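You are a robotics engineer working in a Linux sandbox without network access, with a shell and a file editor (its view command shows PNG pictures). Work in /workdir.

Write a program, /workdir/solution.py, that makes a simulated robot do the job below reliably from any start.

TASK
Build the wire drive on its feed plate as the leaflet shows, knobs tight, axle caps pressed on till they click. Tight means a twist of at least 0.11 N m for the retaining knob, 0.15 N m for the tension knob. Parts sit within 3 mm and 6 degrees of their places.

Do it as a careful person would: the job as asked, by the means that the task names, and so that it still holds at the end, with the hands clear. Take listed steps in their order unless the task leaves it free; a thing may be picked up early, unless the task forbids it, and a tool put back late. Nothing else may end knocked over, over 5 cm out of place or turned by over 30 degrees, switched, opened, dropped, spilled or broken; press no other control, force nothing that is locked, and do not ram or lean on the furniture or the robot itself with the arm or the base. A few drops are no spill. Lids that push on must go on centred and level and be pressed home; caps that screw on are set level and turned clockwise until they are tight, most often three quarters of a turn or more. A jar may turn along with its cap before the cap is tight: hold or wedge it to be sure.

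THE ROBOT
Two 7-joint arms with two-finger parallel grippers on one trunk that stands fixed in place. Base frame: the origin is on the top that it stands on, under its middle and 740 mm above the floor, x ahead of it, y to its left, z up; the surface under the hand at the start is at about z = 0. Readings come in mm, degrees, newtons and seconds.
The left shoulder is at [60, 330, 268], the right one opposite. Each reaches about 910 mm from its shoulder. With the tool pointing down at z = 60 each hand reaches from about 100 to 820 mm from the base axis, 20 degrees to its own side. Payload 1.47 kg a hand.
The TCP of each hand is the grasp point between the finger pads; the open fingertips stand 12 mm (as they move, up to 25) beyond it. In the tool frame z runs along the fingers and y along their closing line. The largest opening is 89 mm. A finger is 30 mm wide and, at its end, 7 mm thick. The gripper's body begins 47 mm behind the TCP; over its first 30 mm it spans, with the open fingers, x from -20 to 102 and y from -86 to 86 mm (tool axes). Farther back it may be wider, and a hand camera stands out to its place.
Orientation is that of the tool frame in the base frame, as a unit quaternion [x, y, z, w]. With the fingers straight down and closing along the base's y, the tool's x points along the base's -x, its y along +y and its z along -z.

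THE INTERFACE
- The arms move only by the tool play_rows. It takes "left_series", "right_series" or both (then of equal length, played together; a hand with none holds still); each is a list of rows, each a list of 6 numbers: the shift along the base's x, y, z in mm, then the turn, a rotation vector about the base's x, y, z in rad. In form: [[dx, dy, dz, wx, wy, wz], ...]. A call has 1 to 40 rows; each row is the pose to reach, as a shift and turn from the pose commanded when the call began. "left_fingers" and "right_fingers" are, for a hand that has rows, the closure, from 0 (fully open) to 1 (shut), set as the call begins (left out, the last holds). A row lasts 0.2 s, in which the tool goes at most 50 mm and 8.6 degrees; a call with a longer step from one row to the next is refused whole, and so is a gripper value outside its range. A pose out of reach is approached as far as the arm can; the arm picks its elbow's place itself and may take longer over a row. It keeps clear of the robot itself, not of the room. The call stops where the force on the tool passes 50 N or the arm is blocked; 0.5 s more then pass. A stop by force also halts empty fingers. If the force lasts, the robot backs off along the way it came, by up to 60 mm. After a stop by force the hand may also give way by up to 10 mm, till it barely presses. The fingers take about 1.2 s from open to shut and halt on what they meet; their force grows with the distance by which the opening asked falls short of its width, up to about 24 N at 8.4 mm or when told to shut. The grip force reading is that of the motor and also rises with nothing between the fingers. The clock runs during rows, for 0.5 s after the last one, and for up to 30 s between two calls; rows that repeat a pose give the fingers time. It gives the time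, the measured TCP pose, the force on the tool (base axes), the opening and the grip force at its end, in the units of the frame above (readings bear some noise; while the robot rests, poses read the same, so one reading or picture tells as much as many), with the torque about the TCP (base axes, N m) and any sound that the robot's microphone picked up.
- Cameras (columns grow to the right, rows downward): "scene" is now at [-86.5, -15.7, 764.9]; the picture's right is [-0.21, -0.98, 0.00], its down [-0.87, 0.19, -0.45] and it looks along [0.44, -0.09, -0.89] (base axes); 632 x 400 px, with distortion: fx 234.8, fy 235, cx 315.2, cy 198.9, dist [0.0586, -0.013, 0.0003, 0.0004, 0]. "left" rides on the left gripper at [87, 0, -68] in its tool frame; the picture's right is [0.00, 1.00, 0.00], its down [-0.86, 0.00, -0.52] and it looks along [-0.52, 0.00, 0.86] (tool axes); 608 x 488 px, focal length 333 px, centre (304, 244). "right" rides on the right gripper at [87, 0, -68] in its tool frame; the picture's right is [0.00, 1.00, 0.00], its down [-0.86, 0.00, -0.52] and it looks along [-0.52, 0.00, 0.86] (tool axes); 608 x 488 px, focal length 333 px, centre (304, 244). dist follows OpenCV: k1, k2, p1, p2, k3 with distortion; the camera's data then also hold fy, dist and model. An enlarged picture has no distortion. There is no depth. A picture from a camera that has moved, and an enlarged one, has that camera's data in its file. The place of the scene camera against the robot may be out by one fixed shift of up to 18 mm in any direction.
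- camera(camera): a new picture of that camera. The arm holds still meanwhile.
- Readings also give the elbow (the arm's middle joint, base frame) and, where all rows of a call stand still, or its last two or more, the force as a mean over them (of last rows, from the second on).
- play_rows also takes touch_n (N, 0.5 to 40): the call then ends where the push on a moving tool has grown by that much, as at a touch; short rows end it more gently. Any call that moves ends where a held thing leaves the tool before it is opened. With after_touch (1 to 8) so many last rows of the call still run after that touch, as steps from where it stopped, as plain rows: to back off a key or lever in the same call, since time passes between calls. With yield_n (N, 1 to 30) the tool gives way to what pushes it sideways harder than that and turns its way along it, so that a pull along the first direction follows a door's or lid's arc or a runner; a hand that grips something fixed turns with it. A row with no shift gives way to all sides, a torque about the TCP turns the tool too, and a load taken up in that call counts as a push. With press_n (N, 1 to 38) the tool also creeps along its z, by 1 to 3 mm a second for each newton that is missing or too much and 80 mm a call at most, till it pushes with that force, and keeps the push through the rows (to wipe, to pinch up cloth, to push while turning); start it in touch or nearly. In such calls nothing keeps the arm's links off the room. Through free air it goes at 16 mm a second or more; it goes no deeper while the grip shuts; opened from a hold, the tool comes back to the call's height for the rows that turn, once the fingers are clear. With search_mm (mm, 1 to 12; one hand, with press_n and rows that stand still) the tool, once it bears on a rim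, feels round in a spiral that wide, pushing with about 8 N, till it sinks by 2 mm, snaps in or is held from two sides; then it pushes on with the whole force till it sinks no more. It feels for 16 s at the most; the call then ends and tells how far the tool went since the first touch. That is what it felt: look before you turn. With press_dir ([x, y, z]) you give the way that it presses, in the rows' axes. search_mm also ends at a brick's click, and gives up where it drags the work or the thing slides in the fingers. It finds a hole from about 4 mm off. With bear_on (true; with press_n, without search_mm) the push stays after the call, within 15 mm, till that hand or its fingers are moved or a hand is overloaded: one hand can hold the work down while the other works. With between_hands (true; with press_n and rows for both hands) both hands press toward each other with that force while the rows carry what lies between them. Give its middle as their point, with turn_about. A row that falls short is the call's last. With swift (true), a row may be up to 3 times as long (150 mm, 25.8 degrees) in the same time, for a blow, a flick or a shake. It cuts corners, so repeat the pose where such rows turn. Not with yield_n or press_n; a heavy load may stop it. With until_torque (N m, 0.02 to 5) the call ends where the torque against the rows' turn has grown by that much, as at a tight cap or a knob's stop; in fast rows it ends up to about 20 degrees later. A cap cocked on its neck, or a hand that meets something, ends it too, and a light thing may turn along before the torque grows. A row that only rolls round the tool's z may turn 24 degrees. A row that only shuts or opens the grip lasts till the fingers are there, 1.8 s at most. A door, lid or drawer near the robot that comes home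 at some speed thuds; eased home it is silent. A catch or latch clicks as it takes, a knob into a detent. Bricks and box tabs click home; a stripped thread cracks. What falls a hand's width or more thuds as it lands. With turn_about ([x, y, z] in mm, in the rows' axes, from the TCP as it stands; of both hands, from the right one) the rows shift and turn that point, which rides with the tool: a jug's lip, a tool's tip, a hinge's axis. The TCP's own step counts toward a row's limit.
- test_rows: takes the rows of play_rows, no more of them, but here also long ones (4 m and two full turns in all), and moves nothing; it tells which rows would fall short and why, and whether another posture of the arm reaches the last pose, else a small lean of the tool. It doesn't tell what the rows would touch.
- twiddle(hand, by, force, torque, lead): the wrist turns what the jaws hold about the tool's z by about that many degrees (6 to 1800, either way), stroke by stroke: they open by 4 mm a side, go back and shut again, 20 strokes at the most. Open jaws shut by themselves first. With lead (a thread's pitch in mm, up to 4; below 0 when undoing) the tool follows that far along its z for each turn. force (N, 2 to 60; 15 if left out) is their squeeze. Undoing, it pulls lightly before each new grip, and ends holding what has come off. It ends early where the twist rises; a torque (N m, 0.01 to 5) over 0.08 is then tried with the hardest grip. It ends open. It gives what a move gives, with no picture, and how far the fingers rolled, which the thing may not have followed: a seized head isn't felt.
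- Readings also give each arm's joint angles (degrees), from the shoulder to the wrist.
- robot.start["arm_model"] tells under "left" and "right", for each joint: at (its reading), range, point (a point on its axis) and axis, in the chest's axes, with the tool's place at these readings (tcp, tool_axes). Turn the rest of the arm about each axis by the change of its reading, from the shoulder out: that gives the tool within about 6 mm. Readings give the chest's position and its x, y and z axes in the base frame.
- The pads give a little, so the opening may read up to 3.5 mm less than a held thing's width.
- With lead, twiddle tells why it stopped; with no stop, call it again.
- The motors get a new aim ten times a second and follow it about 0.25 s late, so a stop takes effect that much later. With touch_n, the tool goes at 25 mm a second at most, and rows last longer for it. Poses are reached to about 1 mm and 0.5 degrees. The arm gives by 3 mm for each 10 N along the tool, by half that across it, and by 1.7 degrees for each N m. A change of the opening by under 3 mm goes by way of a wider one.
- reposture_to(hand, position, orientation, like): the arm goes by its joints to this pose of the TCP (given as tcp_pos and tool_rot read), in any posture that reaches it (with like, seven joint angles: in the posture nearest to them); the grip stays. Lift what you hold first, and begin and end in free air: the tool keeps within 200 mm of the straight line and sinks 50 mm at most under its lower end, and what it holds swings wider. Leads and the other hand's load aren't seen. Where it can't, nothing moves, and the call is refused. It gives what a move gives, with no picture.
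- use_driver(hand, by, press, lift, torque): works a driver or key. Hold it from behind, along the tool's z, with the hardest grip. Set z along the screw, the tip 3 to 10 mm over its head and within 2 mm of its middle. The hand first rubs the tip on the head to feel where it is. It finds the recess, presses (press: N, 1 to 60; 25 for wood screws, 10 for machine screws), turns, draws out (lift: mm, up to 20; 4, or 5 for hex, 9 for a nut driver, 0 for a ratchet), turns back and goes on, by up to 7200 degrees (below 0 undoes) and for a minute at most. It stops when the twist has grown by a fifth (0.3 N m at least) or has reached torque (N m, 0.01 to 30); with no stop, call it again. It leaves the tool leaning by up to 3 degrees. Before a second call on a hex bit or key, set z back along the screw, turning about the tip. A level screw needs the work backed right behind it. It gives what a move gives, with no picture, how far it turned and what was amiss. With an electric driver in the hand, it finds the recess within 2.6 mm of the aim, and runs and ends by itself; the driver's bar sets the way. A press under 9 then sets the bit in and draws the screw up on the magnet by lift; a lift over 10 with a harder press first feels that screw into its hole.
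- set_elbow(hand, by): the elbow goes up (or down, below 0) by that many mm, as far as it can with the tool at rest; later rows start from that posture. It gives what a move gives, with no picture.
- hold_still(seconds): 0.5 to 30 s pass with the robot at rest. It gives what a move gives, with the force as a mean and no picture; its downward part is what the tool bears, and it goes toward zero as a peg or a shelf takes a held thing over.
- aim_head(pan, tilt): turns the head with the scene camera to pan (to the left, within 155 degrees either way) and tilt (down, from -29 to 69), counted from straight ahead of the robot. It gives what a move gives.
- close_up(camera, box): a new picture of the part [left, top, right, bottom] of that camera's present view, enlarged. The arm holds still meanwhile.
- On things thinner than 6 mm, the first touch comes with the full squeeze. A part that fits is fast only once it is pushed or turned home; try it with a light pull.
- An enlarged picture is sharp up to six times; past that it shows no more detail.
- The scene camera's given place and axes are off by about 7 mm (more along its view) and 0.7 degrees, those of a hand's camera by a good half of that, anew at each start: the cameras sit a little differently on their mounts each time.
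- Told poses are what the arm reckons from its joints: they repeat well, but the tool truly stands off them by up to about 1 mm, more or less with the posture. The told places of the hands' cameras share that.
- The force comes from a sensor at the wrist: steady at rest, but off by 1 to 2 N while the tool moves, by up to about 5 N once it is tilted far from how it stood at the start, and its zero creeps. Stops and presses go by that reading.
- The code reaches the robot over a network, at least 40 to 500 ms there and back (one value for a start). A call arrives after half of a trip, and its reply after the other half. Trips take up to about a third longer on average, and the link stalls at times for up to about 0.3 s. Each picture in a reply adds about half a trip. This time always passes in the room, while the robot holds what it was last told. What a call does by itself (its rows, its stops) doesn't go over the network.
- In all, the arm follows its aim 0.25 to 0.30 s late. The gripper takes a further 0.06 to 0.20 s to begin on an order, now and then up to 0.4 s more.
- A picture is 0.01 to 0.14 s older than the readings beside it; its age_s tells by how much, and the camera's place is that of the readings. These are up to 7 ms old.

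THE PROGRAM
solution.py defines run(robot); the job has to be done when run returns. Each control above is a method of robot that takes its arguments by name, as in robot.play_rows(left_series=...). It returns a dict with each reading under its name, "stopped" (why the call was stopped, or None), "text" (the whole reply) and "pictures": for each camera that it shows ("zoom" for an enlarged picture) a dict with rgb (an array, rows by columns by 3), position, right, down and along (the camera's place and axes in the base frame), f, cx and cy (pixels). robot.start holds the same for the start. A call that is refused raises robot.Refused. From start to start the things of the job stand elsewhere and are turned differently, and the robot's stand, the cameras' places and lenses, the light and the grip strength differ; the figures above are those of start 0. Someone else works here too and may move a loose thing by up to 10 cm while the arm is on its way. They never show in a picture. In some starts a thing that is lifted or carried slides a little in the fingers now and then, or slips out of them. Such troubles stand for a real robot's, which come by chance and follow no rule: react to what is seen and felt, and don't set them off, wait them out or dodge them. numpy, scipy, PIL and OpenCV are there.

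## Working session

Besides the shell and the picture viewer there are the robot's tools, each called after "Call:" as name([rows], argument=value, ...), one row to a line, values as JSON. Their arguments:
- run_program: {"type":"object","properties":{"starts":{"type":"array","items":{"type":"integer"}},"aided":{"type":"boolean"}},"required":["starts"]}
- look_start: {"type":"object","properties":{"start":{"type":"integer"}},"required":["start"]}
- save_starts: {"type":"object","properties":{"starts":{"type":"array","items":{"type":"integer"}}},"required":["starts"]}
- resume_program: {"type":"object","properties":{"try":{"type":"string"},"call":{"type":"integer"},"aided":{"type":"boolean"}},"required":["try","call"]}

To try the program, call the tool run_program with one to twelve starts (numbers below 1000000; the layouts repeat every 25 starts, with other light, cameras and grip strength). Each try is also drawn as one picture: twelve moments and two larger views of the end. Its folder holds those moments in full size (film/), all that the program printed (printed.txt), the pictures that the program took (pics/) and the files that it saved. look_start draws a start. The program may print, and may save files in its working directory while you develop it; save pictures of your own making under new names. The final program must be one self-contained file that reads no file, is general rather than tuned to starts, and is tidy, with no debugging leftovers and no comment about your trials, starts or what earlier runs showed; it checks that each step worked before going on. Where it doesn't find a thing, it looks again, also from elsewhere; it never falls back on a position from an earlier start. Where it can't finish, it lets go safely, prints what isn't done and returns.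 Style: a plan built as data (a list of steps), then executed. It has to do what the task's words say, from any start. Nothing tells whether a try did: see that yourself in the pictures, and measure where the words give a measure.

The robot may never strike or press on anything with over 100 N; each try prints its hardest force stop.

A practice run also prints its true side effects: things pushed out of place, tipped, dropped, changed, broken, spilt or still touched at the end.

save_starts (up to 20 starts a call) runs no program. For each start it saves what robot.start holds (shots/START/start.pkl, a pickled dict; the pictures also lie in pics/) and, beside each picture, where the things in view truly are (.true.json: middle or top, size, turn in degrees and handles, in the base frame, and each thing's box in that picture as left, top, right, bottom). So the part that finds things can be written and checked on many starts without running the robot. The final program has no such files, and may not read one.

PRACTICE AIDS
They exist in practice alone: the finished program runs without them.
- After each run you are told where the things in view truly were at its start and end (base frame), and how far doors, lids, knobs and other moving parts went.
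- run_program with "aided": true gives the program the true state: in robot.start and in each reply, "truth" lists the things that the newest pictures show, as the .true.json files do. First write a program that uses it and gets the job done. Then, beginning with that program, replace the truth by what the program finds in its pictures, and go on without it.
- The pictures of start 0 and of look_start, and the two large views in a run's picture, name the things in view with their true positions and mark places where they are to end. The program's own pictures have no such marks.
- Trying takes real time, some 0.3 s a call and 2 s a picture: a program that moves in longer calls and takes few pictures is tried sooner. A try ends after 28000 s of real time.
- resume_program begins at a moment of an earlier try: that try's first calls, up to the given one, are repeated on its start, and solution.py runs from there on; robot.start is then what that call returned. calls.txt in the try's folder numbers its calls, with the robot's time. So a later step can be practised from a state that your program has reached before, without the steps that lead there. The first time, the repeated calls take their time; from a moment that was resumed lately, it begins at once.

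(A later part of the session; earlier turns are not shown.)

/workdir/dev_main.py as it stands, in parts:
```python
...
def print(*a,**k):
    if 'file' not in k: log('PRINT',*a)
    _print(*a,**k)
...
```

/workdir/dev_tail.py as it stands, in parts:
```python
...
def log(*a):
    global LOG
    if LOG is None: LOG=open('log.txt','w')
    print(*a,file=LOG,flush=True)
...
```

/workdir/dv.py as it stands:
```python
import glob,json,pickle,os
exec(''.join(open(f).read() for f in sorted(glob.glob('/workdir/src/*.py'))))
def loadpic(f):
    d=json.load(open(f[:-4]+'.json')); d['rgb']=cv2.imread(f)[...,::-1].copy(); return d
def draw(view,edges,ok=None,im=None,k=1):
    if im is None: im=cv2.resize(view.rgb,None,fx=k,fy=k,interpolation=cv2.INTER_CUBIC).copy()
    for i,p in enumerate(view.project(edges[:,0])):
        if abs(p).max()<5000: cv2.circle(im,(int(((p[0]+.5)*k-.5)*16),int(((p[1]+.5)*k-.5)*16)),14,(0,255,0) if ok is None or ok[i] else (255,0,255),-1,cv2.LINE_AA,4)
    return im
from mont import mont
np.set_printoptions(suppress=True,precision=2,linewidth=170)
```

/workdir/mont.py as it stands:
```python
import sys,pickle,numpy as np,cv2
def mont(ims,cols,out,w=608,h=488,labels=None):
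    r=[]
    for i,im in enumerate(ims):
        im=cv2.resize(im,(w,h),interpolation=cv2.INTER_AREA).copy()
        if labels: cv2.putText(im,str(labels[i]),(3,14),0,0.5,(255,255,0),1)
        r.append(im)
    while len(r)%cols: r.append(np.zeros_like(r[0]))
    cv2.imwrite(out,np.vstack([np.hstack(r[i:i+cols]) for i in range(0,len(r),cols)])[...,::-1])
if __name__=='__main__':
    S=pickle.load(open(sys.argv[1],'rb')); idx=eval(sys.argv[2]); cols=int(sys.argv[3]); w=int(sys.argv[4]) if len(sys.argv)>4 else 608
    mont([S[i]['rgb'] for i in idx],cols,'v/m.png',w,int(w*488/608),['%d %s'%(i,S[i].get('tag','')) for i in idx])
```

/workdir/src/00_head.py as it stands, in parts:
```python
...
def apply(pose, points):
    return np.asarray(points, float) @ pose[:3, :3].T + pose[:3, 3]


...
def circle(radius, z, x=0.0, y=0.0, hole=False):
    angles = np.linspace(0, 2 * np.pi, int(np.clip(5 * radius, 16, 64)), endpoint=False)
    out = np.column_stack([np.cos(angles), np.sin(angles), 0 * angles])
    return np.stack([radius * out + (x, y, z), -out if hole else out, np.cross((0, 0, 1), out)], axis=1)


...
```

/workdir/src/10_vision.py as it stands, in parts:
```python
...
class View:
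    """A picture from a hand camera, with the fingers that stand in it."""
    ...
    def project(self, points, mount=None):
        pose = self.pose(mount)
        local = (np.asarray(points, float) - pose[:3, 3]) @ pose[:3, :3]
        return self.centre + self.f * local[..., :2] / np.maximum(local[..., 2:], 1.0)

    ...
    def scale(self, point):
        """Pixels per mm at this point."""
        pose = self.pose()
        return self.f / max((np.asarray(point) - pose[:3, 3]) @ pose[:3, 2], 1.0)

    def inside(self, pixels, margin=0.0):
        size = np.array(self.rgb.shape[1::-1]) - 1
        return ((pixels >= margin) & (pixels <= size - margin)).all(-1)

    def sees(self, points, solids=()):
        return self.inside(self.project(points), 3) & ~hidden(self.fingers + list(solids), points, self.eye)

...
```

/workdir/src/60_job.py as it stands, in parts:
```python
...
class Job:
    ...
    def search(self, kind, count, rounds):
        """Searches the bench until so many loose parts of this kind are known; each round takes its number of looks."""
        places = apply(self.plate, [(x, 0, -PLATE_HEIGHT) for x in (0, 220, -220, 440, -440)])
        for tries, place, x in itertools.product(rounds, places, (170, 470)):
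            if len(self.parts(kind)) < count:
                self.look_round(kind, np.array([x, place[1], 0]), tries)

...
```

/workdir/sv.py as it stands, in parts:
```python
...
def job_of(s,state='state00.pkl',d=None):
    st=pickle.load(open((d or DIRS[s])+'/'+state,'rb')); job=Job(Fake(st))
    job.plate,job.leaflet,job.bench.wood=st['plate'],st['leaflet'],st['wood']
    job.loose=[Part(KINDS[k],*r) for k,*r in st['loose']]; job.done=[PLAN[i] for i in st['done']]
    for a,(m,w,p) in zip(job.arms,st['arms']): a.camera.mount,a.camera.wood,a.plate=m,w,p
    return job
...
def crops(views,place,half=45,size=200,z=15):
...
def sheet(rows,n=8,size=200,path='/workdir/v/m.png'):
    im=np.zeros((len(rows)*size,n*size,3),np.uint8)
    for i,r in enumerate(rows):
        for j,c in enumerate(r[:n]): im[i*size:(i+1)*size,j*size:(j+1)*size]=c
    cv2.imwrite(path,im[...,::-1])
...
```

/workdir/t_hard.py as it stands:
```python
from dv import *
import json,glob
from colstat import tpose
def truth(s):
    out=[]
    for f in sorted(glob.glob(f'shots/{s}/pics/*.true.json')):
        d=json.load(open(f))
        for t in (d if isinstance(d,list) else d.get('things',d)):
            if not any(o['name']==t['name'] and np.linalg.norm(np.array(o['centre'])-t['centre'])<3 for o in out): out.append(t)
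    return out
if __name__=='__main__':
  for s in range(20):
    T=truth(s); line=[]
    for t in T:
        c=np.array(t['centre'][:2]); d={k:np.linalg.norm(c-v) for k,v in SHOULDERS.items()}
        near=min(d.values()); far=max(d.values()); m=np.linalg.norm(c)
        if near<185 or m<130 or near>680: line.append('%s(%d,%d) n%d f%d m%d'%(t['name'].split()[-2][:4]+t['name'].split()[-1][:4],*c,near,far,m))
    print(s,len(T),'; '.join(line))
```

```bash
cd /workdir && sed -n 290,560p src/60_job.py; cat dev_tail.py dev_main.py
```

```text
        """Lifts a part off the bench; one that stands under the plate's rim is drawn out first."""
        arm, around = load.arm, self.solids() + [UNDER_PLATE.at(self.plate)]
        skin = np.vstack([solid.skin(4.0) for solid in placed(load.part.kind.solids, load.pose)])
        if distance(around[-1:], skin).min() < 3:
            shifts = [flat(0, 0, 1.5, angle) @ (length, 0, 0, 1) for length in (5, 9, 14, 20) for angle in range(0, 360, 20)]
            poses = [frame(shift[:3]) @ arm.pose for shift in shifts]
            gaps = np.array([min(distance(around, skin + shift[:3]).min(), 5) for shift in shifts])
            costs = np.minimum(crowding(poses, arm.opening, self.solids() + KEEP_OUT, 0.5), 20) - 4 * gaps
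            arm.move(poses[np.argmin(costs + np.linalg.norm(shifts, axis=1) / 10)], step=5)
        arm.move(drawn_back(arm.pose, CARRY_HEIGHT), step=25)

    def free_places(self):
        """Places on the bare bench, each with a cost for being near other things."""
        places = np.array([(x, y, 0.0) for x in range(200, 500, 20) for y in range(-500, 501, 20)])
        around = places[:, None] + ring(45, 0)
        room = distance(self.solids() + KEEP_OUT + [UNDER_PLATE.at(self.plate)], places + (0, 0, 5), 150.0)
        usable = (self.bench.bare(around).mean(1) > 0.7) & (room > 55)
        far = np.linalg.norm(places - self.plate[:3, 3], axis=1)
        return sorted(zip((150 / room + far / 300)[usable], places[usable]), key=lambda pair: pair[0])

    def put_down(self):
        """Sets the held part on a free place on the bench."""
        load, arm, options = self.load, self.load.arm, []
        for cost, place in self.free_places()[:60]:
            poses = [load.tool_for(flat(*place, yaw)) for yaw in range(0, 360, 45)]
            options += zip(cost + crowding(poses, load.grip.width + 2 * WIDE_GAP, self.solids(), 4.0), poses)
        for _ in range(12):
            cost, tool = arm.easiest(options)
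            if not np.isfinite(cost):
                break
            if self.can_visit(arm, tool, raised(tool, CARRY_HEIGHT)):
                with arm.bound_for(tool):
                    self.travel(arm, raised(tool, CARRY_HEIGHT))
                    arm.move(raised(tool, 45), step=25)
                    arm.feel(raised(tool, -3), 4)
                load.part.pose = flat(*load.pose[:2, 3], 0, yaw_of(load.pose))
                self.loose.append(load.part)
                self.let_go(WIDE_GAP)
                return self.withdraw(arm)
            arm.refused.append(tool)
        arm.refused.clear()
        raise Setback(f"there is no place to put the {load.part.kind.name} down")

    def let_go(self, gap):
        self.load.arm.set_fingers(self.load.grip.width + 2 * gap)
        self.load = None

    @staticmethod
    def withdraw(arm):
        arm.move(hovering(arm.pose, TRAVEL_HEIGHT + 10), step=20)

    def make_room(self, parts):
        """Shifts one of these parts to a free place, or else a neighbour that is in the fingers' way."""
        def apart(other):
            return distance([solid for part in parts for solid in part.solids], other.place[None], 100.0)[0]

        neighbours = sorted((other for other in self.loose if other not in parts and apart(other) < 70), key=apart)
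        for group in [parts] + [[other] for other in neighbours]:
            if choice := self.choose(group, GRIPS[group[0].kind]):
                self.pick(*choice)
                return self.put_down()
        for arm in self.arms:
            arm.refused.clear()
        raise Setback(f"there is no way to hold the {parts[0].kind.name}")

    def fetch(self, step):
        """Picks up a part in a hold that suits its seat, first shifting it if it lies awkwardly. Gives that seat."""
        kind, solids = step.kind, self.fixed_solids()

        def seat_options(grip):
            return holds(kind, self.plate @ step.seat, grip, grip.width + 2 * RELEASE_GAP, solids, 0.6)

        for _ in range(4):
            parts = self.stock(kind)
            firm = [grip for grip in GRIPS[kind] if grip.firm]
            if choice := self.choose([part for part in parts if part.oriented], firm, seat_options):
                arm, part, grip, at_bench, at_seat = choice
                self.pick(arm, part, grip, at_bench)
                return np.linalg.inv(self.plate) @ at_seat @ np.linalg.inv(grip.tool)
            self.make_room(parts)
        raise Setback(f"there is no good hold on the {kind.name}")

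    # -------- fitting

    def sight(self, step, seat):
        """From one picture above the seat: where the seat is, and how the part lies in the hand."""
        load, arm, kind = self.load, self.load.arm, step.kind
        plate, part = arm.plate, load.pose
        points = np.vstack([apply(part, kind.edges[:, 0]), apply(plate @ step.seat, circle(30, step.entry - step.seat[2, 3])[:, 0])])
        view = arm.look_at(points, 5)
        solids = placed(self.assembly(), plate) + placed(kind.solids, part)
        plate, plate_share = measure(view, PLATE_EDGES, plate, (0.8, 0.8, 0.3, 0, 0, 0.1), solids, 2)
        nominal = seen = plate @ seat
        if step.on_axle:
            axle, share = measure(view, circle(3.7, 0), at_height(seen, plate[2, 3] + step.entry), (1, 1, 0, 0, 0, 0), solids, 3)
            seen = at_height(axle, seen[2, 3]) if share > 0.5 else seen
        part, share = measure(view, kind.edges, part, (1, 1, 1, 1, 1, 1 if kind.period else 0), placed(kind.solids, part), 3)
        if not load.gripped:
            raise Setback(f"the {kind.name} has slipped out")
        load.held = np.linalg.inv(view.tool) @ part
        return nominal, seen

    def insert(self, step, seat):
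        """Brings the held part down on its pin or into its socket. Gives the seat as it was seen."""
        load, arm = self.load, self.load.arm
        lead = step.entry - step.seat[2, 3] - step.thread
        for attempt in range(3):
            self.travel(arm, load.tool_for(at_height(arm.plate @ seat, CARRY_HEIGHT)))
            nominal, seen = self.sight(step, seat)
            goal = raised(load.tool_for(seen), step.thread)
            arm.move(raised(goal, lead + 10), step=12)
            for height in (3.5, 2.5, 1.5):
                arm.move(raised(goal, lead + height), step=3)
                if np.linalg.norm((arm.pose - goal)[:2, 3]) < 0.5:
                    break
            arm.sounds = []
            arm.feel(at_height(arm.pose, goal[2, 3] - 2), 8, step=3)
            if attempt and arm.pose[2, 3] - goal[2, 3] > SEATING_TOLERANCE:
                arm.search()
                arm.feel(at_height(arm.pose, goal[2, 3] - 2), 8, step=3)
            if step.click and not arm.clicked and SEATING_TOLERANCE < arm.pose[2, 3] - goal[2, 3] < lead - 2:
                arm.feel(at_height(arm.pose, goal[2, 3] - 6), 16, step=2)
            log('   SHORT', step.name, round(arm.pose[2, 3] - goal[2, 3], 1), 'lateral', (arm.pose - goal)[:2, 3], arm.sounds)
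            if arm.pose[2, 3] - goal[2, 3] < SEATING_TOLERANCE and load.gripped:
                if step.on_axle:
                    arm.move(at_height(frame((nominal - seen)[:3, 3]) @ goal, arm.pose[2, 3]))
                return nominal
            arm.move(raised(arm.pose, CARRY_HEIGHT - load.pose[2, 3]), step=12)
        raise Setback(f"the {step.kind.name} does not go home")

    @staticmethod
    def press_home(step, seat, arm):
        """Presses on a cap with the shut fingers, harder each time, until it clicks or proves to be down."""
        top = flat(*seat[:2, 3], seat[2, 3] + step.kind.height + fingertip(0), yaw_of(arm.pose)) @ DOWN
        arm.move(raised(top, 15), step=20)
        arm.set_fingers(0)
        for force in (15, 28):
            arm.feel(raised(top, -12), force, step=2)
            height = arm.pose[2, 3] - top[2, 3]
            log('   PRESSED', round(height, 1), arm.sounds)
            arm.move(raised(top, 6))
            if arm.clicked:
                return
        if height > 1:
            raise Impasse(f"the {step.kind.name} does not click")

    def tighten(self, step, seat, arm, width, turns):
        """Runs the knob down by so many turns in a light grip, then twists it until it is tight."""
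        place = (*seat[:2, 3], PLATE_HEIGHT + TWISTING_HEIGHT + fingertip(width))
        arm.move(flat(*place, yaw_of(arm.pose)) @ DOWN)
        left = 360.0 * turns
        for _ in range(12):
            if left > 20:
                arm.stroke(place, -1, width + 6)
                left -= arm.stroke(place, 1, width - 3, left)
        for _ in range(5):
            arm.move(flat(*place, yaw_of(arm.pose)) @ DOWN, width + 6)
            reply = arm.call("twiddle", hand=arm.side, by=720, torque=TORQUE_MARGIN * step.torque, lead=THREAD_PITCH)
            if "rose to the torque" in (reply["stopped"] or "") and self.is_seated(step, seat, arm):
                return
        raise Setback(f"the {step.kind.name} does not get tight")

    def is_seated(self, step, seat, arm):
        """Whether the camera, from where it is, shows the part on its seat."""
        kind = step.kind
        view = arm.look_at(apply(seat, kind.edges[:, 0]), 8)
        pose, share = measure(view, kind.edges, seat, lying_flat(kind, 1), placed(self.assembly(), arm.plate)
                              + placed(kind.solids, seat), 3, (-3, 0, 3) if kind.period else (0,))
        log('   SEATED', step.name, (pose - seat)[:2, 3], round(wrap(yaw_of(pose) - yaw_of(seat)), 1), round(share, 2))
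        return (share > 0.55 and np.linalg.norm((pose - seat)[:2, 3]) < 2.2
                and abs(wrap(yaw_of(pose) - yaw_of(seat))) < 5)

    def confirm(self, step, seat, arm):
        for angle in (0, 60, 120):
            roll = arm.polar(arm.pose)[3]
            if angle:
                self.swing(arm, arm.pose @ turn("z", angle * arm.sign * np.sign(roll - 180)))
            if self.is_seated(step, seat, arm):
                return
        raise Setback(f"the {step.kind.name} is not seen on its seat")

    def fit(self, step):
        seat = self.fetch(step)
        arm, width = self.load.arm, self.load.grip.width
        with arm.bound_for(self.load.tool_for(self.plate @ seat)):
            seat = self.insert(step, seat)
        self.let_go(RELEASE_GAP)
        if step.torque:
            self.tighten(step, seat, arm, width, step.thread / THREAD_PITCH - 0.8)
        if step.click and not arm.clicked:
            self.press_home(step, seat, arm)
            arm.set_fingers(width + 2 * WIDE_GAP)
        self.withdraw(arm)
        if not step.torque:
            self.confirm(step, seat, arm)
        self.done.append(step)
        self.relax(arm)

    # -------- setbacks

    def empty_hand(self):
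        """Leaves the working hand empty and in the air."""
        arm = self.active
        if self.load and self.load.gripped:
            arm.move(raised(arm.pose, max(0.0, CARRY_HEIGHT - self.load.pose[2, 3])), step=20)
            return self.put_down()
        self.load = None
        arm.set_fingers(min(arm.opening + 2 * RELEASE_GAP, FULL_OPENING))
        self.withdraw(arm)

    def recover(self, step, setback):
        place = self.active.pose[:3, 3] * (1, 1, 0)
        if isinstance(setback, Missing):
            self.loose.remove(setback.part)
            place = setback.part.place
        self.empty_hand()
        if not isinstance(setback, OutOfReach):
            self.look_round(step.kind, place, 5)

    def carry_out(self, step):
        setback = None
        for arm in self.arms:
            arm.refused.clear()
        for _ in range(ATTEMPTS):
            try:
                if setback:
                    self.recover(step, setback)
                self.fit(step)
            except Setback as error:
                setback = error
                print(f"{step.name}: {setback}")
            if step in self.done:
                return
        raise Impasse(f"{step.name} failed {ATTEMPTS} times")

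    def stand_clear(self):
        if self.load:
            with contextlib.suppress(Setback):
                self.empty_hand()
        for arm in self.arms:
            with contextlib.suppress(Setback):
                arm.move(at_height(arm.pose, max(arm.pose[2, 3], RELAXING_HEIGHT)))


def run(robot):
    job = Job(robot)
    try:
        job.survey()
        for step in PLAN:
            job.carry_out(step)
    except (Setback, Impasse) as error:
        print(f"Stopping: {error}")
    job.stand_clear()
    undone = [step.name for step in PLAN if step not in job.done]
    print("Not done: " + "; ".join(undone) if undone else "The wire drive is built.")


# ================= DEV
import re, pickle, os, time, sys
np.set_printoptions(suppress=True, precision=2, linewidth=200)
T0=time.time()
class Spy:
    def __init__(s, robot, n=0):
        s.r=robot; s.start=robot.start; s.Refused=robot.Refused; s.n=n; s.truth=None; s.t=0
    def __getattr__(s, name):
        def f(**kw):
            s.n+=1
            try: out=getattr(s.r,name)(**kw)
            except s.Refused as e:
                log('REFUSED',name,e); raise
            s.t=out.get('t',s.t)
            if out.get('truth'): s.truth=out['truth']
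            side=kw.get('hand') or ('left' if 'left_series' in kw else 'right')
            if name in('camera','close_up'): log(f'#{s.n}',name,kw['camera'])
            elif name=='test_rows': log(f'#{s.n}',name,re.sub(r'row \d+(, \d+)+ ','',out['text'])[:170])
            else:
                rows=kw.get(side+'_series',[])
                log(f'#{s.n} t{s.t:.0f} r{time.time()-T0:.0f}',name.replace('play_rows',''),side,len(rows),np.round(rows[-1][:3],1) if rows else '',{k:(round(v,2) if isinstance(v,float) else v) for k,v in kw.items() if 'series' not in k and k not in('position','orientation','like')},
                    '->',out.get(side+'_tcp_pos'),'F',out.get(side+'_force'),'Mz',(out.get(side+'_wrist_torque') or [0,0,0])[2],'J',' '.join(str(round(j)) for j in out.get(side+'_joint angles',[])),'w',out.get(side+'_grip_width'),(out.get('stopped') or '')[:90],
                    {k:v for k,v in out.items() if not k.startswith(('left','right','chest','head','stopped')) and k not in('t','text','stopped','pictures','truth')} or '')
                if name not in('play_rows','reposture_to') or 'press_n' in kw or 'out of reach' in out['text'] or 'ound' in out['text']: log('   TEXT',' | '.join(l for l in out['text'].split('\n') if not l.startswith(('left_','right_','chest','head','t:','left joints allow','right joints allow'))))
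            return out
        return f
LOG=None
def log(*a):
    global LOG
    if LOG is None: LOG=open('log.txt','w')
    print(*a,file=LOG,flush=True)
def pose_text(p):
    return '%s yaw %.2f tilt %s'%(p[:3,3].round(2),yaw_of(p),np.degrees(p[:2,2]).round(2))
_measure=measure
NM=[0]
def measure(view,edges,pose,spread,solids=(),*a,**k):
    out,share=_measure(view,edges,pose,spread,solids,*a,**k)
    NM[0]+=1
    m=edges[:,0].mean(0)
    log('   measure',NM[0],sys._getframe(1).f_code.co_name,'d',(apply(out,m)-apply(pose,m)).round(2),'dyaw %.2f'%wrap(yaw_of(out)-yaw_of(pose)),'tilt',np.degrees(out[:2,2]).round(2),'share %.2f'%share,'n',view.sees(apply(pose,edges[:,0]),solids).sum())
    im=view.rgb.copy(); e=edges[view.sees(apply(pose,edges[:,0]),solids)]
    for p in view.project(apply(out,e[:,0])): cv2.circle(im,(int(p[0]*16),int(p[1]*16)),18,(0,255,0),-1,cv2.LINE_AA,4)
    cv2.imwrite('m%03d.jpg'%NM[0],im[...,::-1])
    return out,share
def save(job,spy):
    st=dict(n=spy.n,plate=job.plate,leaflet=job.leaflet,wood=job.bench.wood,active=job.arms.index(job.active),loose=[(KINDS.index(p.kind),p.pose,p.score,p.nose) for p in job.loose],done=[PLAN.index(s) for s in job.done],
            arms=[(a.camera.mount,a.camera.wood,a.plate) for a in job.arms],pics={k:{**v} for k,v in spy.start['pictures'].items()})
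    pickle.dump(st,open('state%02d.pkl'%len(job.done),'wb')); log('== state',len(job.done),'call',spy.n)
def load(robot,path):
    st=pickle.load(open(path,'rb')); spy=Spy(robot,st['n']); spy.start=dict(spy.start); spy.start['pictures']=st['pics']; job=Job(spy)
    job.plate,job.leaflet,job.bench.wood=st['plate'],st['leaflet'],st['wood']
    job.loose=[Part(KINDS[k],*r) for k,*r in st['loose']]; job.done=[PLAN[i] for i in st['done']]
    for a,(m,w,p) in zip(job.arms,st['arms']): a.camera.mount,a.camera.wood,a.plate=m,w,p
    job.active=job.arms[st.get('active',0)]
    return job,spy
_run=run
_carry=Job.carry_out
def carry_out(self,step):
    if not self.done: log('LOOSE',[(p.kind.name,p.place[:2].round().tolist(),round(p.score,2)) for p in self.loose],'plate',pose_text(self.plate),[a.plate is not None for a in self.arms],'leaflet',None if self.leaflet is None else pose_text(self.leaflet))
    save(self,self.robot); log('=====',step.name)
    return _carry(self,step)
Job.carry_out=carry_out
_print=print
def print(*a,**k):
    if 'file' not in k: log('PRINT',*a)
    _print(*a,**k)
def run(robot):
    _run(Spy(robot)); _print('real %.0f s'%(time.time()-T0))
```

```bash
cd /workdir && ls runs/037_start14 | grep -v '^m[0-9]' ; grep -n "PRINT\|=====" runs/037_start14/log.txt | cut -c1-200; ls runs/037_start14/film; cat sv.py; cat t_slide.py; cat lg.sh
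```

```text
calls.txt
film
film.png
log.txt
pics
printed.txt
solution.py
state00.pkl
state01.pkl
state02.pkl
state03.pkl
79:===== step 2: pressure lever on the wire-in side
115:===== step 2: pressure lever on the torch side
149:===== step 3: inlet guide on the wire-in side
184:===== step 3: centre guide
204:PRINT step 3: centre guide: the right hand was stopped: stopped in row 8 (right hand): the held thing left the tool; the commanded pose is now the measured one
218:PRINT step 3: centre guide: there is no way to hold the centre guide
232:PRINT step 3: centre guide: there is no way to hold the centre guide
244:PRINT step 3: centre guide: there is no way to hold the centre guide
258:PRINT step 3: centre guide: there is no way to hold the centre guide
272:PRINT step 3: centre guide: there is no way to hold the centre guide
286:PRINT step 3: centre guide: there is no way to hold the centre guide
299:PRINT step 3: centre guide: there is no way to hold the centre guide
300:PRINT Stopping: step 3: centre guide failed 8 times
303:PRINT Not done: step 3: centre guide; step 3: outlet guide on the torch side; step 4: carrier gear on the wire-in side; step 4: carrier gear on the torch side; step 4: motor pinion; step 5: drive 
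00_0s.png
01_23s.png
02_43s.png
03_63s.png
04_95s.png
05_127s.png
06_150s.png
07_177s.png
08_209s.png
09_232s.png
10_274s.png
11_306s.png
from dv import *
from t_hard import truth
from colstat import tpose
DIRS={s:d for d in sorted(glob.glob('/workdir/runs/03[145]_start*')) for s in [int(d.split('start')[1])]}
class Fake:
    class Refused(Exception): pass
    def __init__(s,st): s.start={'pictures':st['pics']}
def job_of(s,state='state00.pkl',d=None):
    st=pickle.load(open((d or DIRS[s])+'/'+state,'rb')); job=Job(Fake(st))
    job.plate,job.leaflet,job.bench.wood=st['plate'],st['leaflet'],st['wood']
    job.loose=[Part(KINDS[k],*r) for k,*r in st['loose']]; job.done=[PLAN[i] for i in st['done']]
    for a,(m,w,p) in zip(job.arms,st['arms']): a.camera.mount,a.camera.wood,a.plate=m,w,p
    return job
def views_of(s,job,n=8):
    fs=[f for f in sorted(glob.glob(DIRS[s]+'/pics/*.png')) if '/000_' not in f and 'zoom' not in f][:n]
    return [View(loadpic(f),job.arms['right' in f].camera) for f in fs]
def crops(views,place,half=45,size=200,z=15):
    out=[]
    for v in views:
        p=v.project([*place[:2],z])
        if v.inside(p,5) and v.sees(np.array([[*place[:2],z+10.]]))[0]:
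            r=half*v.scale([*place[:2],z])
            M=np.array([[size/2/r,0,size/2-p[0]*size/2/r],[0,size/2/r,size/2-p[1]*size/2/r]])
            out.append(cv2.warpAffine(v.rgb,M,(size,size),flags=cv2.INTER_CUBIC))
    return out
def sheet(rows,n=8,size=200,path='/workdir/v/m.png'):
    im=np.zeros((len(rows)*size,n*size,3),np.uint8)
    for i,r in enumerate(rows):
        for j,c in enumerate(r[:n]): im[i*size:(i+1)*size,j*size:(j+1)*size]=c
    cv2.imwrite(path,im[...,::-1])
if __name__=='__main__':
    rows=[]
    for s,place in ((5,(195,-47)),(12,(396,-299)),(18,(362,-262))):
        job=job_of(s); rows.append(crops(views_of(s,job,16),place))
    for s in (13,18,1):
        job=job_of(s); T=[tpose(t) for t in truth(s) if t['name']=='centre guide'][0][1]
        for p in job.loose:
            if p.kind is CENTRE and np.linalg.norm(p.place-T[:3,3])>10 and np.linalg.norm(p.place[:2]-(362,-262))>20:
                print(s,p.place,p.score); rows.append(crops(views_of(s,job,16),p.place))
    sheet(rows)
from sv import *
import re
def pic(run,job,m):
    L=open(f'runs/{run}/log.txt').read().split('\n'); i=next(k for k,l in enumerate(L) if f' measure {m} ' in l)
    while 'close_up' not in L[i]: i-=1
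    n,side=int(L[i].split()[0][1:]),L[i].split()[2]
    k=sum(1 for l in L[:i+1] if re.match(r'#\d+ close_up',l))
    f=sorted(glob.glob(f'runs/{run}/pics/*zoom*.png'),key=lambda f:int(os.path.basename(f).split('_')[0]))[k-1]
    w=float(re.search(r' w ([\d.]+)',next(l for l in L[i::-1] if ' w ' in l))[1])
    return View(loadpic(f),job.arms[side=='right'].camera,w)
if __name__=='__main__':
  for s,kind,a,b in ((15,CAP,130,133),(3,TENSION_KNOB,168,170),(7,INLET,52,54),(7,CAP,133,136),(3,TENSION_KNOB,179,181),(9,GEAR,101,103),(9,INLET,75,77)):
    run=f'037_start{s}'; job=job_of(s,d='runs/'+run); v0,v1=pic(run,job,a),pic(run,job,b)
    p=flat(*v0.tool[:2,3],0,yaw_of(v0.tool))
    best=max((measure(v0,kind.edges,p@turn('z',t),lying_flat(kind,1),placed(kind.solids,p),6) for t in ((0,90) if kind.period else (0,))),key=lambda r:r[1])
    held=np.linalg.inv(v0.tool)@best[0]; q=v1.tool@held
    print(s,kind.name,'pick share %.2f'%best[1],'held',held[:3,3])
    for z in range(0,-8,-1):
        r=raised(q,z); pose,sh=measure(v1,kind.edges,r,(0.3,0.3,1,1,1,1),placed(kind.solids,r))
        print('    ',z,(np.linalg.inv(v1.tool)@pose-held)[:3,3],round(sh,2),end='')
        if z==-3: print()
    r=max((measure(v1,kind.edges,raised(q,z),(0.3,0.3,1,1,1,1),placed(kind.solids,raised(q,z))) for z in range(0,-8,-1)),key=lambda r:r[1])[0]
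    pose,sh=measure(v1,kind.edges,r,(3,3,3,3,3,1),placed(kind.solids,r)); print('\n   free',(np.linalg.inv(v1.tool)@pose-held)[:3,3],np.degrees((np.linalg.inv(v1.tool)@pose)[:2,2]),sh)
#!/bin/bash
# lg.sh RUN pattern before after
grep -m1 -n -B$3 -A$4 -e "$2" runs/$1/log.txt | grep -v "COLOUR\|find_parts" | sed -E 's/^[0-9]+[-:]//; s/ r[0-9]+ / /; s/ Mz [-0-9.]+//; s/stopped in row/st/; s/the force on the tool changed by as much as was asked; the */TOUCH/; s/_fingers//; s/tilt \[ ?-?0\. +-?0\.\]//g; s/\{\} //; s/every row is in reach/ok/' | { if [ -z "$J" ]; then sed -E 's/ J [-0-9 ]+ w/ w/'; else cat; fi; } | cut -c1-${5:-200}
```

```bash
cd /workdir && grep -n "PRINT" runs/037_start{1,2,3,5,6,7,9,15,16}/log.txt | cut -c1-220
```

```text
runs/037_start1/log.txt:699:PRINT step 8: retaining knob on the torch side: there is no way to hold the retaining knob
runs/037_start1/log.txt:738:PRINT step 8: retaining knob on the torch side: there is no way to hold the retaining knob
runs/037_start1/log.txt:777:PRINT step 8: retaining knob on the torch side: there is no way to hold the retaining knob
runs/037_start1/log.txt:816:PRINT step 8: retaining knob on the torch side: there is no way to hold the retaining knob
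runs/037_start1/log.txt:855:PRINT step 8: retaining knob on the torch side: there is no way to hold the retaining knob
runs/037_start1/log.txt:894:PRINT step 8: retaining knob on the torch side: there is no way to hold the retaining knob
runs/037_start1/log.txt:933:PRINT step 8: retaining knob on the torch side: the right hand fell short
runs/037_start1/log.txt:936:PRINT step 8: retaining knob on the torch side: the right hand fell short
runs/037_start1/log.txt:937:PRINT Stopping: step 8: retaining knob on the torch side failed 8 times
runs/037_start1/log.txt:943:PRINT Not done: step 8: retaining knob on the torch side; step 9: tension knob on the wire-in side; step 9: tension knob on the torch side; step 10: gear guard
runs/037_start2/log.txt:590:PRINT step 7: axle cap on the torch side: the left hand fell short
runs/037_start2/log.txt:593:PRINT step 7: axle cap on the torch side: the left hand fell short
runs/037_start2/log.txt:596:PRINT step 7: axle cap on the torch side: the left hand fell short
runs/037_start2/log.txt:599:PRINT step 7: axle cap on the torch side: the left hand fell short
runs/037_start2/log.txt:602:PRINT step 7: axle cap on the torch side: the left hand fell short
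runs/037_start2/log.txt:605:PRINT step 7: axle cap on the torch side: the left hand fell short
runs/037_start2/log.txt:608:PRINT step 7: axle cap on the torch side: the left hand fell short
runs/037_start2/log.txt:611:PRINT step 7: axle cap on the torch side: the left hand fell short
runs/037_start2/log.txt:612:PRINT Stopping: step 7: axle cap on the torch side failed 8 times
runs/037_start2/log.txt:618:PRINT Not done: step 7: axle cap on the torch side; step 8: retaining knob on the wire-in side; step 8: retaining knob on the torch side; step 9: tension knob on the wire-in side; step 9: tens
runs/037_start3/log.txt:272:PRINT step 4: carrier gear on the wire-in side: the right hand was stopped: stopped in row 9 (right hand): the held thing left the tool; the commanded pose is now the measured one
runs/037_start3/log.txt:923:PRINT step 9: tension knob on the torch side: the tension knob does not go home
runs/037_start3/log.txt:1039:PRINT The wire drive is built.
runs/037_start5/log.txt:593:PRINT step 7: axle cap on the torch side: the left hand was stopped: stopped in row 3 (left hand): the held thing left the tool; the commanded pose is now the measured one
runs/037_start5/log.txt:904:PRINT The wire drive is built.
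runs/037_start6/log.txt:935:PRINT The wire drive is built.
runs/037_start7/log.txt:245:PRINT step 3: centre guide: the left hand was stopped: stopped in row 7 (left hand): the held thing left the tool; the commanded pose is now the measured one
runs/037_start7/log.txt:632:PRINT step 7: axle cap on the wire-in side: the right hand was stopped: stopped in row 3 (right hand): the force on the tool passed its limit at 50 N (the readings are from after the stop); th
runs/037_start7/log.txt:671:PRINT step 7: axle cap on the wire-in side: the axle cap is not where it was
runs/037_start7/log.txt:744:PRINT step 7: axle cap on the wire-in side: there is no way to hold the axle cap
runs/037_start7/log.txt:791:PRINT step 7: axle cap on the wire-in side: there is no way to hold the axle cap
runs/037_start7/log.txt:838:PRINT step 7: axle cap on the wire-in side: there is no way to hold the axle cap
runs/037_start7/log.txt:886:PRINT step 7: axle cap on the wire-in side: there is no way to hold the axle cap
runs/037_start7/log.txt:932:PRINT step 7: axle cap on the wire-in side: there is no way to hold the axle cap
runs/037_start7/log.txt:979:PRINT step 7: axle cap on the wire-in side: there is no way to hold the axle cap
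runs/037_start7/log.txt:980:PRINT Stopping: step 7: axle cap on the wire-in side failed 8 times
runs/037_start7/log.txt:983:PRINT Not done: step 7: axle cap on the wire-in side; step 7: axle cap on the torch side; step 8: retaining knob on the wire-in side; step 8: retaining knob on the torch side; step 9: tension 
runs/037_start9/log.txt:137:PRINT step 2: pressure lever on the wire-in side: the pressure lever does not go home
runs/037_start9/log.txt:142:PRINT step 2: pressure lever on the wire-in side: the right hand was stopped: stopped in row 1 (right hand): the held thing left the tool; the commanded pose is now the measured one
runs/037_start9/log.txt:1035:PRINT The wire drive is built.
runs/037_start15/log.txt:125:PRINT step 2: pressure lever on the torch side: the pressure lever is not where it was
runs/037_start15/log.txt:629:PRINT step 7: axle cap on the torch side: the axle cap does not go home
runs/037_start15/log.txt:654:PRINT step 7: axle cap on the torch side: the axle cap is not where it was
runs/037_start15/log.txt:723:PRINT step 7: axle cap on the torch side: the axle cap is not where it was
runs/037_start15/log.txt:789:PRINT step 7: axle cap on the torch side: the axle cap is not where it was
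runs/037_start15/log.txt:862:PRINT step 7: axle cap on the torch side: the axle cap is not where it was
runs/037_start15/log.txt:932:PRINT step 7: axle cap on the torch side: the axle cap is not where it was
runs/037_start15/log.txt:998:PRINT step 7: axle cap on the torch side: the axle cap is not where it was
runs/037_start15/log.txt:1063:PRINT step 7: axle cap on the torch side: the axle cap is not where it was
runs/037_start15/log.txt:1064:PRINT Stopping: step 7: axle cap on the torch side failed 8 times
runs/037_start15/log.txt:1067:PRINT Not done: step 7: axle cap on the torch side; step 8: retaining knob on the wire-in side; step 8: retaining knob on the torch side; step 9: tension knob on the wire-in side; step 9: te
runs/037_start16/log.txt:91:PRINT step 2: pressure lever on the wire-in side: the pressure lever is not where it was
runs/037_start16/log.txt:707:PRINT step 8: retaining knob on the torch side: the left hand was stopped: stopped in row 28 (left hand): the held thing left the tool; the commanded pose is now the measured one
runs/037_start16/log.txt:913:PRINT The wire drive is built.
```

```bash
cd /workdir && for s in 14 3 5 7 16; do echo "--- $s"; ./lg.sh 037_start$s "left the tool" 3 14 230 | grep -v "TEXT\|test_rows"; done; cat runs/037_start14/printed.txt | tail -5 | cut -c1-300
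```

```text
--- 14
#116 close_up right
   measure 58 pick d [-0.2  -0.18 -0.  ] dyaw 0.01  share 0.92 n 49
#117 t246  right 7 [  0.3   0.5 118. ] -> [481.9, -179.2, 159.6] F [0.0, 0.5, -0.2] w 12.2  
#118 t249  right 8 [-162.6  170.2   -0. ] -> [318.9, -8.7, 159.8] F [0.1, 0.1, -0.2] w 0.0 st 8 (right hand): the held thing left the tool; the commanded pose is now the {'heard': 'thud'}
PRINT step 3: centre guide: the right hand was stopped: st 8 (right hand): the held thing left the tool; the commanded pose is now the measured one
#119 t251  right 1 [0. 0. 0.] {'right': 0.96} -> [318.9, -8.8, 159.7] F [0.0, 0.3, -0.3] w 3.8  
#120 t252  right 3 [0. 0. 0.] -> [318.9, -8.8, 159.7] F [0.2, 0.3, -0.3] w 3.8  
#121 t255  right 9 [ 0.   0.1 69.8] {'right': 0.0} -> [319.3, -9.1, 229.9] F [-0.1, 0.4, 0.0] w 89.0  
#122 camera right
--- 3
   measure 68 pick d [-0.26 -0.33 -0.  ] dyaw 0.00  share 0.97 n 93
#160 t260  right 7 [ -0.3   0.1 118. ] -> [135.4, 27.2, 145.0] F [-0.2, 0.3, -0.6] w 38.4  
#162 t262  right 9 [164.4 195.    0.1] -> [300.5, 222.6, 144.9] F [-0.3, 0.3, 0.1] w 0.0 st 9 (right hand): the held thing left the tool; the commanded pose is now the {'heard': 'thud'}
PRINT step 4: carrier gear on the wire-in side: the right hand was stopped: st 9 (right hand): the held thing left the tool; the commanded pose is now the measured one
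#163 t263  right 1 [0. 0. 0.] {'right': 0.96} -> [300.4, 222.5, 144.8] F [-0.3, 0.4, 0.1] w 3.9  
#164 t264  right 3 [-0.   0.  10.4] -> [300.3, 222.0, 155.9] F [-0.1, 0.6, 0.2] w 3.9  
#165 t269  right 21 [ 272.2 -747.5   91.5] -> [572.0, -525.7, 246.8] F [-0.1, 0.0, 0.2] w 3.9  
#166 t274  right 21 [-598.5 -296.4   83.4] -> [-26.1, -821.4, 330.5] F [0.0, 0.3, 0.1] w 3.9  
#167 t276 reposture_to right 0  {'hand': 'right'} -> [-26.1, -821.1, 330.5] F [-0.2, 0.6, 0.0] w 3.9  
#168 t282  left 28 [ 327.5 -600.   -99.5] {'left': 0.0} -> [300.7, 222.9, 230.5] F [0.4, 0.0, -0.1] w 88.8  
#169 camera left
--- 5
#365 t618  left 1 [0. 0. 0.] {'left': 1.0} -> [179.3, 347.1, 33.7] F [-0.1, 0.4, 0.1] w 18.0  
#366 close_up left
   measure 122 pick d [ 0.07  0.04 -0.  ] dyaw 0.00  share 1.00 n 40
#367 t619  left 8 [ 56.9   3.1 118. ] -> [193.4, 347.7, 61.7] F [0.0, 0.7, -0.2] w 0.0 st 3 (left hand): the held thing left the tool; the commanded pose is now the  
PRINT step 7: axle cap on the torch side: the left hand was stopped: st 3 (left hand): the held thing left the tool; the commanded pose is now the measured one
#368 t620  left 1 [0. 0. 0.] {'left': 0.96} -> [192.2, 347.6, 61.3] F [0.0, 0.3, -0.1] w 4.1  
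#369 t623  left 8 [45.2  2.4 94.7] -> [237.5, 350.6, 156.0] F [0.1, 0.4, -0.2] w 4.1  
#370 t625  left 8 [83.2 14.4 75. ] {'left': 0.0} -> [320.3, 364.3, 231.5] F [0.1, 0.0, -0.2] w 88.7  
#371 camera left
#372 t628  left 1 [0. 0. 0.] {'left': 0.71} -> [320.3, 364.3, 231.4] F [0.1, 0.4, -0.3] w 26.1  
   choice left cost 4.1 grip 2.8 [173.15 365.4   32.75] yaw -166.00 tilt [-24.37  -6.08]
#374 t631  left 9 [-94.7  14.3 -85.8] {'left': 0.71} -> [225.6, 378.6, 145.3] F [-0.1, 0.2, -0.2] w 26.1  
#375 camera left
   measure 125 locate d [ 1.03 -0.31  0.  ] dyaw 0.00  share 0.75 n 40
--- 7
#147 t294  left 1 [0. 0. 0.] {'left': 1.0} -> [420.1, -119.2, 42.2] F [-0.6, -0.5, -0.8] w 12.0  
#148 close_up left
   measure 63 pick d [-0.18 -0.17 -0.  ] dyaw 0.11  share 0.98 n 41
#149 t296  left 7 [  0.8  -0.2 118. ] -> [420.6, -119.7, 159.6] F [-0.6, -0.8, -0.8] w 0.0 st 7 (left hand): the held thing left the tool; the commanded pose is now the  
PRINT step 3: centre guide: the left hand was stopped: st 7 (left hand): the held thing left the tool; the commanded pose is now the measured one
#150 t297  left 1 [0. 0. 0.] {'left': 0.96} -> [420.5, -119.7, 159.5] F [-0.6, -0.7, -0.9] w 4.0  
#151 t298  left 3 [0. 0. 0.] -> [420.5, -119.7, 159.5] F [-0.5, -0.7, -0.8] w 4.0  
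#152 t301  left 9 [ 0.1 -0.  70.9] {'left': 0.0} -> [420.3, -119.3, 230.1] F [0.2, -0.9, -0.2] w 88.8  
#153 camera left
#154 t304  left 1 [0. 0. 0.] {'left': 0.77} -> [420.9, -119.6, 230.7] F [0.2, -0.8, -0.6] w 20.0  
--- 16
   measure 149 pick d [-0.33  0.17  0.  ] dyaw 0.00  share 0.98 n 57
#432 t734  left 7 [ -0.1  -0.5 118. ] -> [246.0, -316.7, 149.0] F [-0.2, -0.2, -0.2] w 26.7  
#434 t740  left 32 [ 48.9 372.7  -0.7] -> [303.5, 12.0, 147.9] F [0.0, -0.2, 0.0] w 0.0 st 28 (left hand): the held thing left the tool; the commanded pose is now the {'heard': 'thud'}
PRINT step 8: retaining knob on the torch side: the left hand was stopped: st 28 (left hand): the held thing left the tool; the commanded pose is now the measured one
#435 t741  left 1 [0. 0. 0.] {'left': 0.96} -> [303.5, 11.9, 147.7] F [-0.2, -0.1, -0.2] w 4.0  
#436 t742  left 3 [-0.   0.   7.7] -> [303.3, 11.8, 155.3] F [-0.3, -0.2, -0.1] w 4.0  
#437 t745  left 10 [ 0.2  0.2 75.1] {'left': 0.0} -> [303.4, 11.3, 230.8] F [0.0, -0.3, -0.2] w 88.8  
#438 camera left
#439 t747  left 1 [0. 0. 0.] {'left': 0.61} -> [303.6, 11.5, 230.7] F [0.0, -0.5, -0.1] w 34.6  
   choice left cost 3.5 grip 0.3 [316.09 -45.22  30.11] yaw 86.00  [294.15  55.9  106.11] yaw 20.04 
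#442 t750  left 10 [ 12.9 -57.1 -85.2] {'left': 0.61} -> [317.0, -45.0, 144.6] F [0.0, -0.4, 0.1] w 34.6  
#443 camera left
   measure 151 locate d [-0.23 -1.11 -0.  ] dyaw 0.00  share 0.57 n 63
step 3: centre guide: there is no way to hold the centre guide
step 3: centre guide: there is no way to hold the centre guide
Stopping: step 3: centre guide failed 8 times
Not done: step 3: centre guide; step 3: outlet guide on the torch side; step 4: carrier gear on the wire-in side; step 4: carrier gear on the torch side; step 4: motor pinion; step 5: drive roller on the wire-in side; step 5: drive roller on the torch side; step 6: pressure roller on the wire-in sid
real 488 s
```

View /workdir/runs/037_start14/film.png

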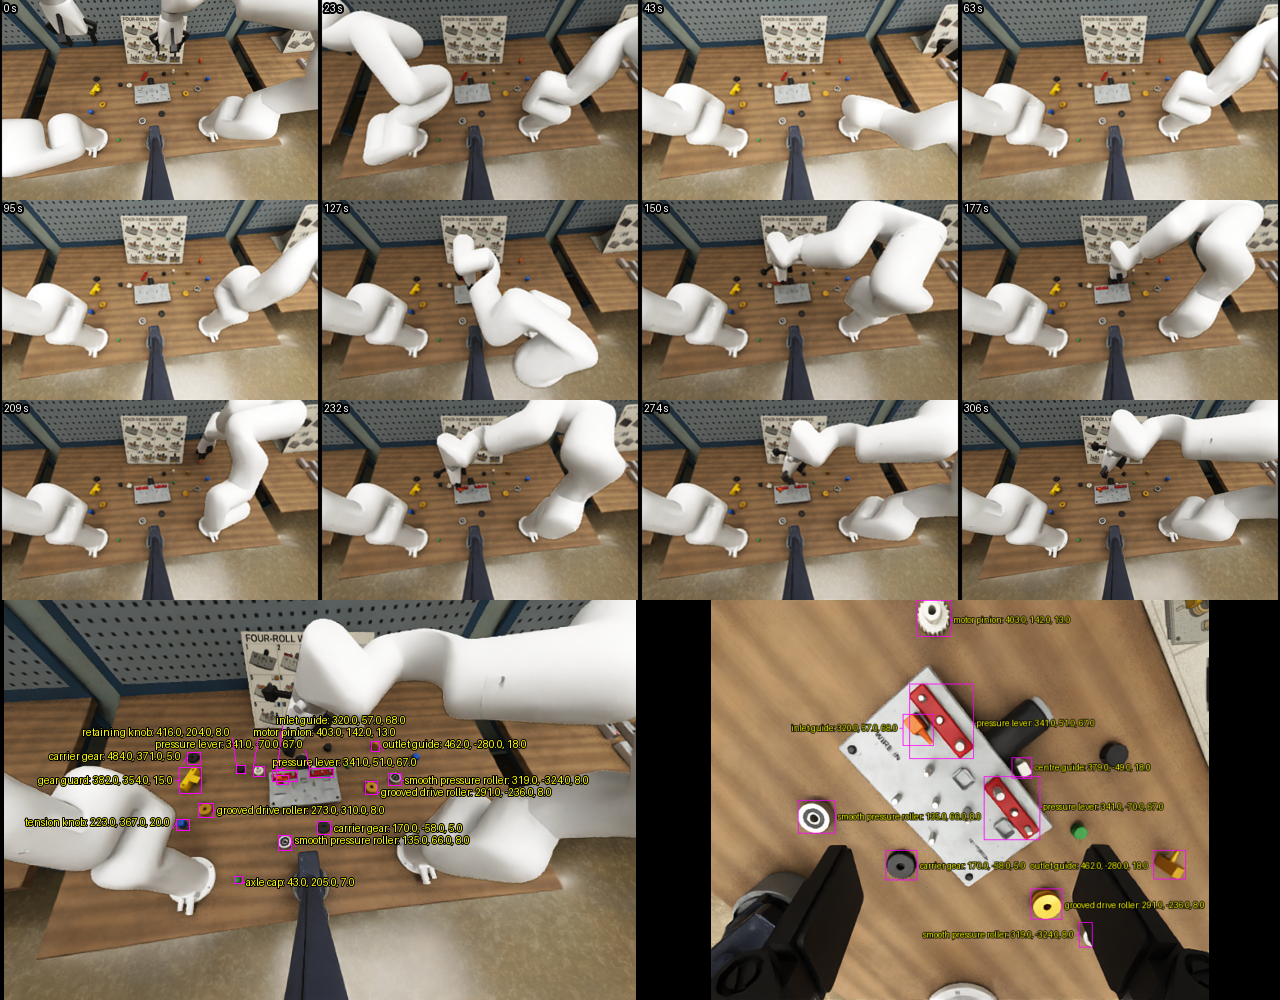

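```bash
cd /workdir && python3 - <<'E'
import re,glob,collections
import numpy as np
S=collections.defaultdict(list)
for f in sorted(glob.glob('runs/037_start*/log.txt')):
    L=open(f).read().split('\n'); kind=None
    for i,l in enumerate(L):
        if l.startswith('====='): kind=' '.join(l.split()[3:5])
        if ' sight ' in l and ' sight ' not in L[i+1]: S[kind].append(float(re.search(r'share ([\d.]+)',l)[1]))
for k,v in S.items(): print(k,len(v),np.round(np.percentile(v,[0,10,25,50]),2))
S=collections.defaultdict(list)
for f in sorted(glob.glob('runs/037_start*/log.txt')):
    for l in open(f):
        m=re.match(r'\s+SHORT step \d+: (\w+ \w+).*? (-?[\d.]+) lateral',l)
        if m: S[m[1]].append(float(m[2]))
for k,v in S.items(): print(k,sorted(v))
S=collections.defaultdict(list)
for f in sorted(glob.glob('runs/037_start*/log.txt')):
    for l in open(f):
        m=re.match(r'\s+COLOUR (\w+ \w+) ([\d.]+)',l)
        if m: S[m[1]].append(float(m[2]))
for k,v in S.items(): print(k,len(v),sorted(v)[:8])
E
ls runs/037_start14/pics | tail -12
```

```text
pressure lever 24 [0.24 0.78 0.86 0.92]
inlet guide 11 [0.63 0.85 0.9  0.96]
centre guide 10 [0.78 0.84 0.85 0.9 ]
outlet guide 9 [0.85 0.85 0.85 1.  ]
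carrier gear 20 [0.82 0.84 0.88 0.9 ]
motor pinion 9 [0.71 0.85 0.89 0.94]
drive roller 18 [0.94 0.95 0.97 0.99]
pressure roller 18 [0.99 1.   1.   1.  ]
axle cap 18 [0.6  0.68 0.9  0.92]
retaining knob 13 [0.72 0.78 0.84 0.91]
tension knob 15 [0.74 0.87 0.94 0.96]
gear guard 5 [0.99 0.99 0.99 0.99]
pressure lever [-1.1, -0.7, -0.7, -0.6, -0.5, -0.5, -0.5, -0.5, -0.3, -0.2, -0.2, -0.2, -0.2, -0.1, -0.1, -0.1, -0.0, 0.1, 0.4, 1.0, 2.5, 3.2, 10.4, 21.6]
inlet guide [-0.6, -0.4, -0.2, -0.1, -0.1, 0.1, 0.3, 0.4, 0.5, 0.7, 11.9]
centre guide [-0.0, 0.1, 0.1, 0.1, 0.1, 0.2, 0.3, 0.5, 0.8, 4.9]
outlet guide [-0.6, -0.6, -0.5, -0.5, -0.1, 0.0, 0.1, 0.3, 0.6]
carrier gear [-0.5, -0.4, -0.1, -0.1, 0.0, 0.0, -0.0, 0.1, 0.1, 0.1, 0.1, 0.2, 0.2, 0.2, 0.3, 1.2, 1.5, 1.7, 2.0, 2.0]
motor pinion [-0.6, -0.4, -0.3, -0.3, -0.2, -0.1, 0.0, 0.1, 0.2]
drive roller [-0.7, -0.2, -0.1, -0.0, 0.1, 0.1, 0.1, 0.1, 0.2, 0.3, 0.3, 0.3, 0.3, 0.3, 0.4, 0.4, 0.4, 0.4]
pressure roller [-0.7, -0.5, -0.3, -0.3, -0.3, -0.2, -0.2, -0.1, -0.1, -0.0, -0.0, 0.1, 0.2, 0.2, 0.2, 0.3, 0.9, 0.9]
axle cap [-1.0, -0.9, -0.9, -0.9, -0.8, -0.7, -0.7, -0.6, -0.6, -0.6, -0.5, -0.4, -0.4, -0.3, 0.1, 3.8, 11.3, 12.9]
retaining knob [-0.1, 0.1, 0.1, 0.2, 0.3, 0.5, 0.5, 0.6, 0.6, 0.8, 1.0, 3.1, 3.8]
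tension knob [-0.6, -0.5, -0.4, -0.3, -0.1, -0.1, -0.1, -0.0, 0.1, 0.9, 1.9, 2.6, 4.4, 7.0, 9.3]
gear guard [-0.8, -0.1, 0.0, 0.2, 0.2]
pressure lever 48 [0.0, 0.0, 1.0, 1.0, 1.0, 1.0, 1.0, 1.0]
inlet guide 22 [0.8, 0.88, 0.88, 0.88, 0.94, 0.98, 1.0, 1.0]
centre guide 24 [1.0, 1.0, 1.0, 1.0, 1.0, 1.0, 1.0, 1.0]
outlet guide 22 [0.8, 0.88, 0.88, 0.88, 0.88, 1.0, 1.0, 1.0]
carrier gear 40 [1.0, 1.0, 1.0, 1.0, 1.0, 1.0, 1.0, 1.0]
motor pinion 20 [1.0, 1.0, 1.0, 1.0, 1.0, 1.0, 1.0, 1.0]
drive roller 40 [0.92, 0.94, 0.96, 1.0, 1.0, 1.0, 1.0, 1.0]
pressure roller 36 [0.98, 1.0, 1.0, 1.0, 1.0, 1.0, 1.0, 1.0]
axle cap 59 [0.0, 0.0, 0.0, 0.0, 0.0, 0.0, 0.0, 0.0]
retaining knob 30 [1.0, 1.0, 1.0, 1.0, 1.0, 1.0, 1.0, 1.0]
tension knob 26 [1.0, 1.0, 1.0, 1.0, 1.0, 1.0, 1.0, 1.0]
gear guard 10 [1.0, 1.0, 1.0, 1.0, 1.0, 1.0, 1.0, 1.0]
153_right.json
153_right.png
157_right.json
157_right.png
162_right.json
162_right.png
166_right.json
166_right.png
171_right.json
171_right.png
175_right.json
175_right.png
```

```bash
cd /workdir && cat dv.py | head -40; cat > t_motor.py <<'E'
from sv import *
job=job_of(14,'state03.pkl',d='runs/037_start14')
fs=[f for f in sorted(glob.glob('runs/037_start14/pics/*.png')) if '/000_' not in f and 'zoom' not in f]
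vs=[View(loadpic(f),job.arms['right' in f].camera) for f in fs]
c=apply(job.plate,(0,100,-25))
vs=sorted([v for v in vs if v.inside(v.project(c),60) and v.sees(c[None])[0]],key=lambda v:-v.scale(c))
rows=[];seen=[]
for v in vs:
    if any(np.linalg.norm(v.eye-e)<70 for e in seen): continue
    seen.append(v.eye)
    a=crops([v],c,70,400,c[2])[0]; p=v.project(c); r=70*v.scale(c)
    for y in (65,143):
        pts=apply(job.plate,[(21*np.cos(t),y,-28+21*np.sin(t)) for t in np.linspace(0,6.28,24)])
        for q in (v.project(pts)-p)*200/r+200: cv2.circle(a,(int(q[0]),int(q[1])),1,(0,255,0),-1)
    rows.append(a)
sheet([rows[:3],rows[3:6]],3,400)
E
python3 t_motor.py
```

```text
import glob,json,pickle,os
exec(''.join(open(f).read() for f in sorted(glob.glob('/workdir/src/*.py'))))
def loadpic(f):
    d=json.load(open(f[:-4]+'.json')); d['rgb']=cv2.imread(f)[...,::-1].copy(); return d
def draw(view,edges,ok=None,im=None,k=1):
    if im is None: im=cv2.resize(view.rgb,None,fx=k,fy=k,interpolation=cv2.INTER_CUBIC).copy()
    for i,p in enumerate(view.project(edges[:,0])):
        if abs(p).max()<5000: cv2.circle(im,(int(((p[0]+.5)*k-.5)*16),int(((p[1]+.5)*k-.5)*16)),14,(0,255,0) if ok is None or ok[i] else (255,0,255),-1,cv2.LINE_AA,4)
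    return im
from mont import mont
np.set_printoptions(suppress=True,precision=2,linewidth=170)
```

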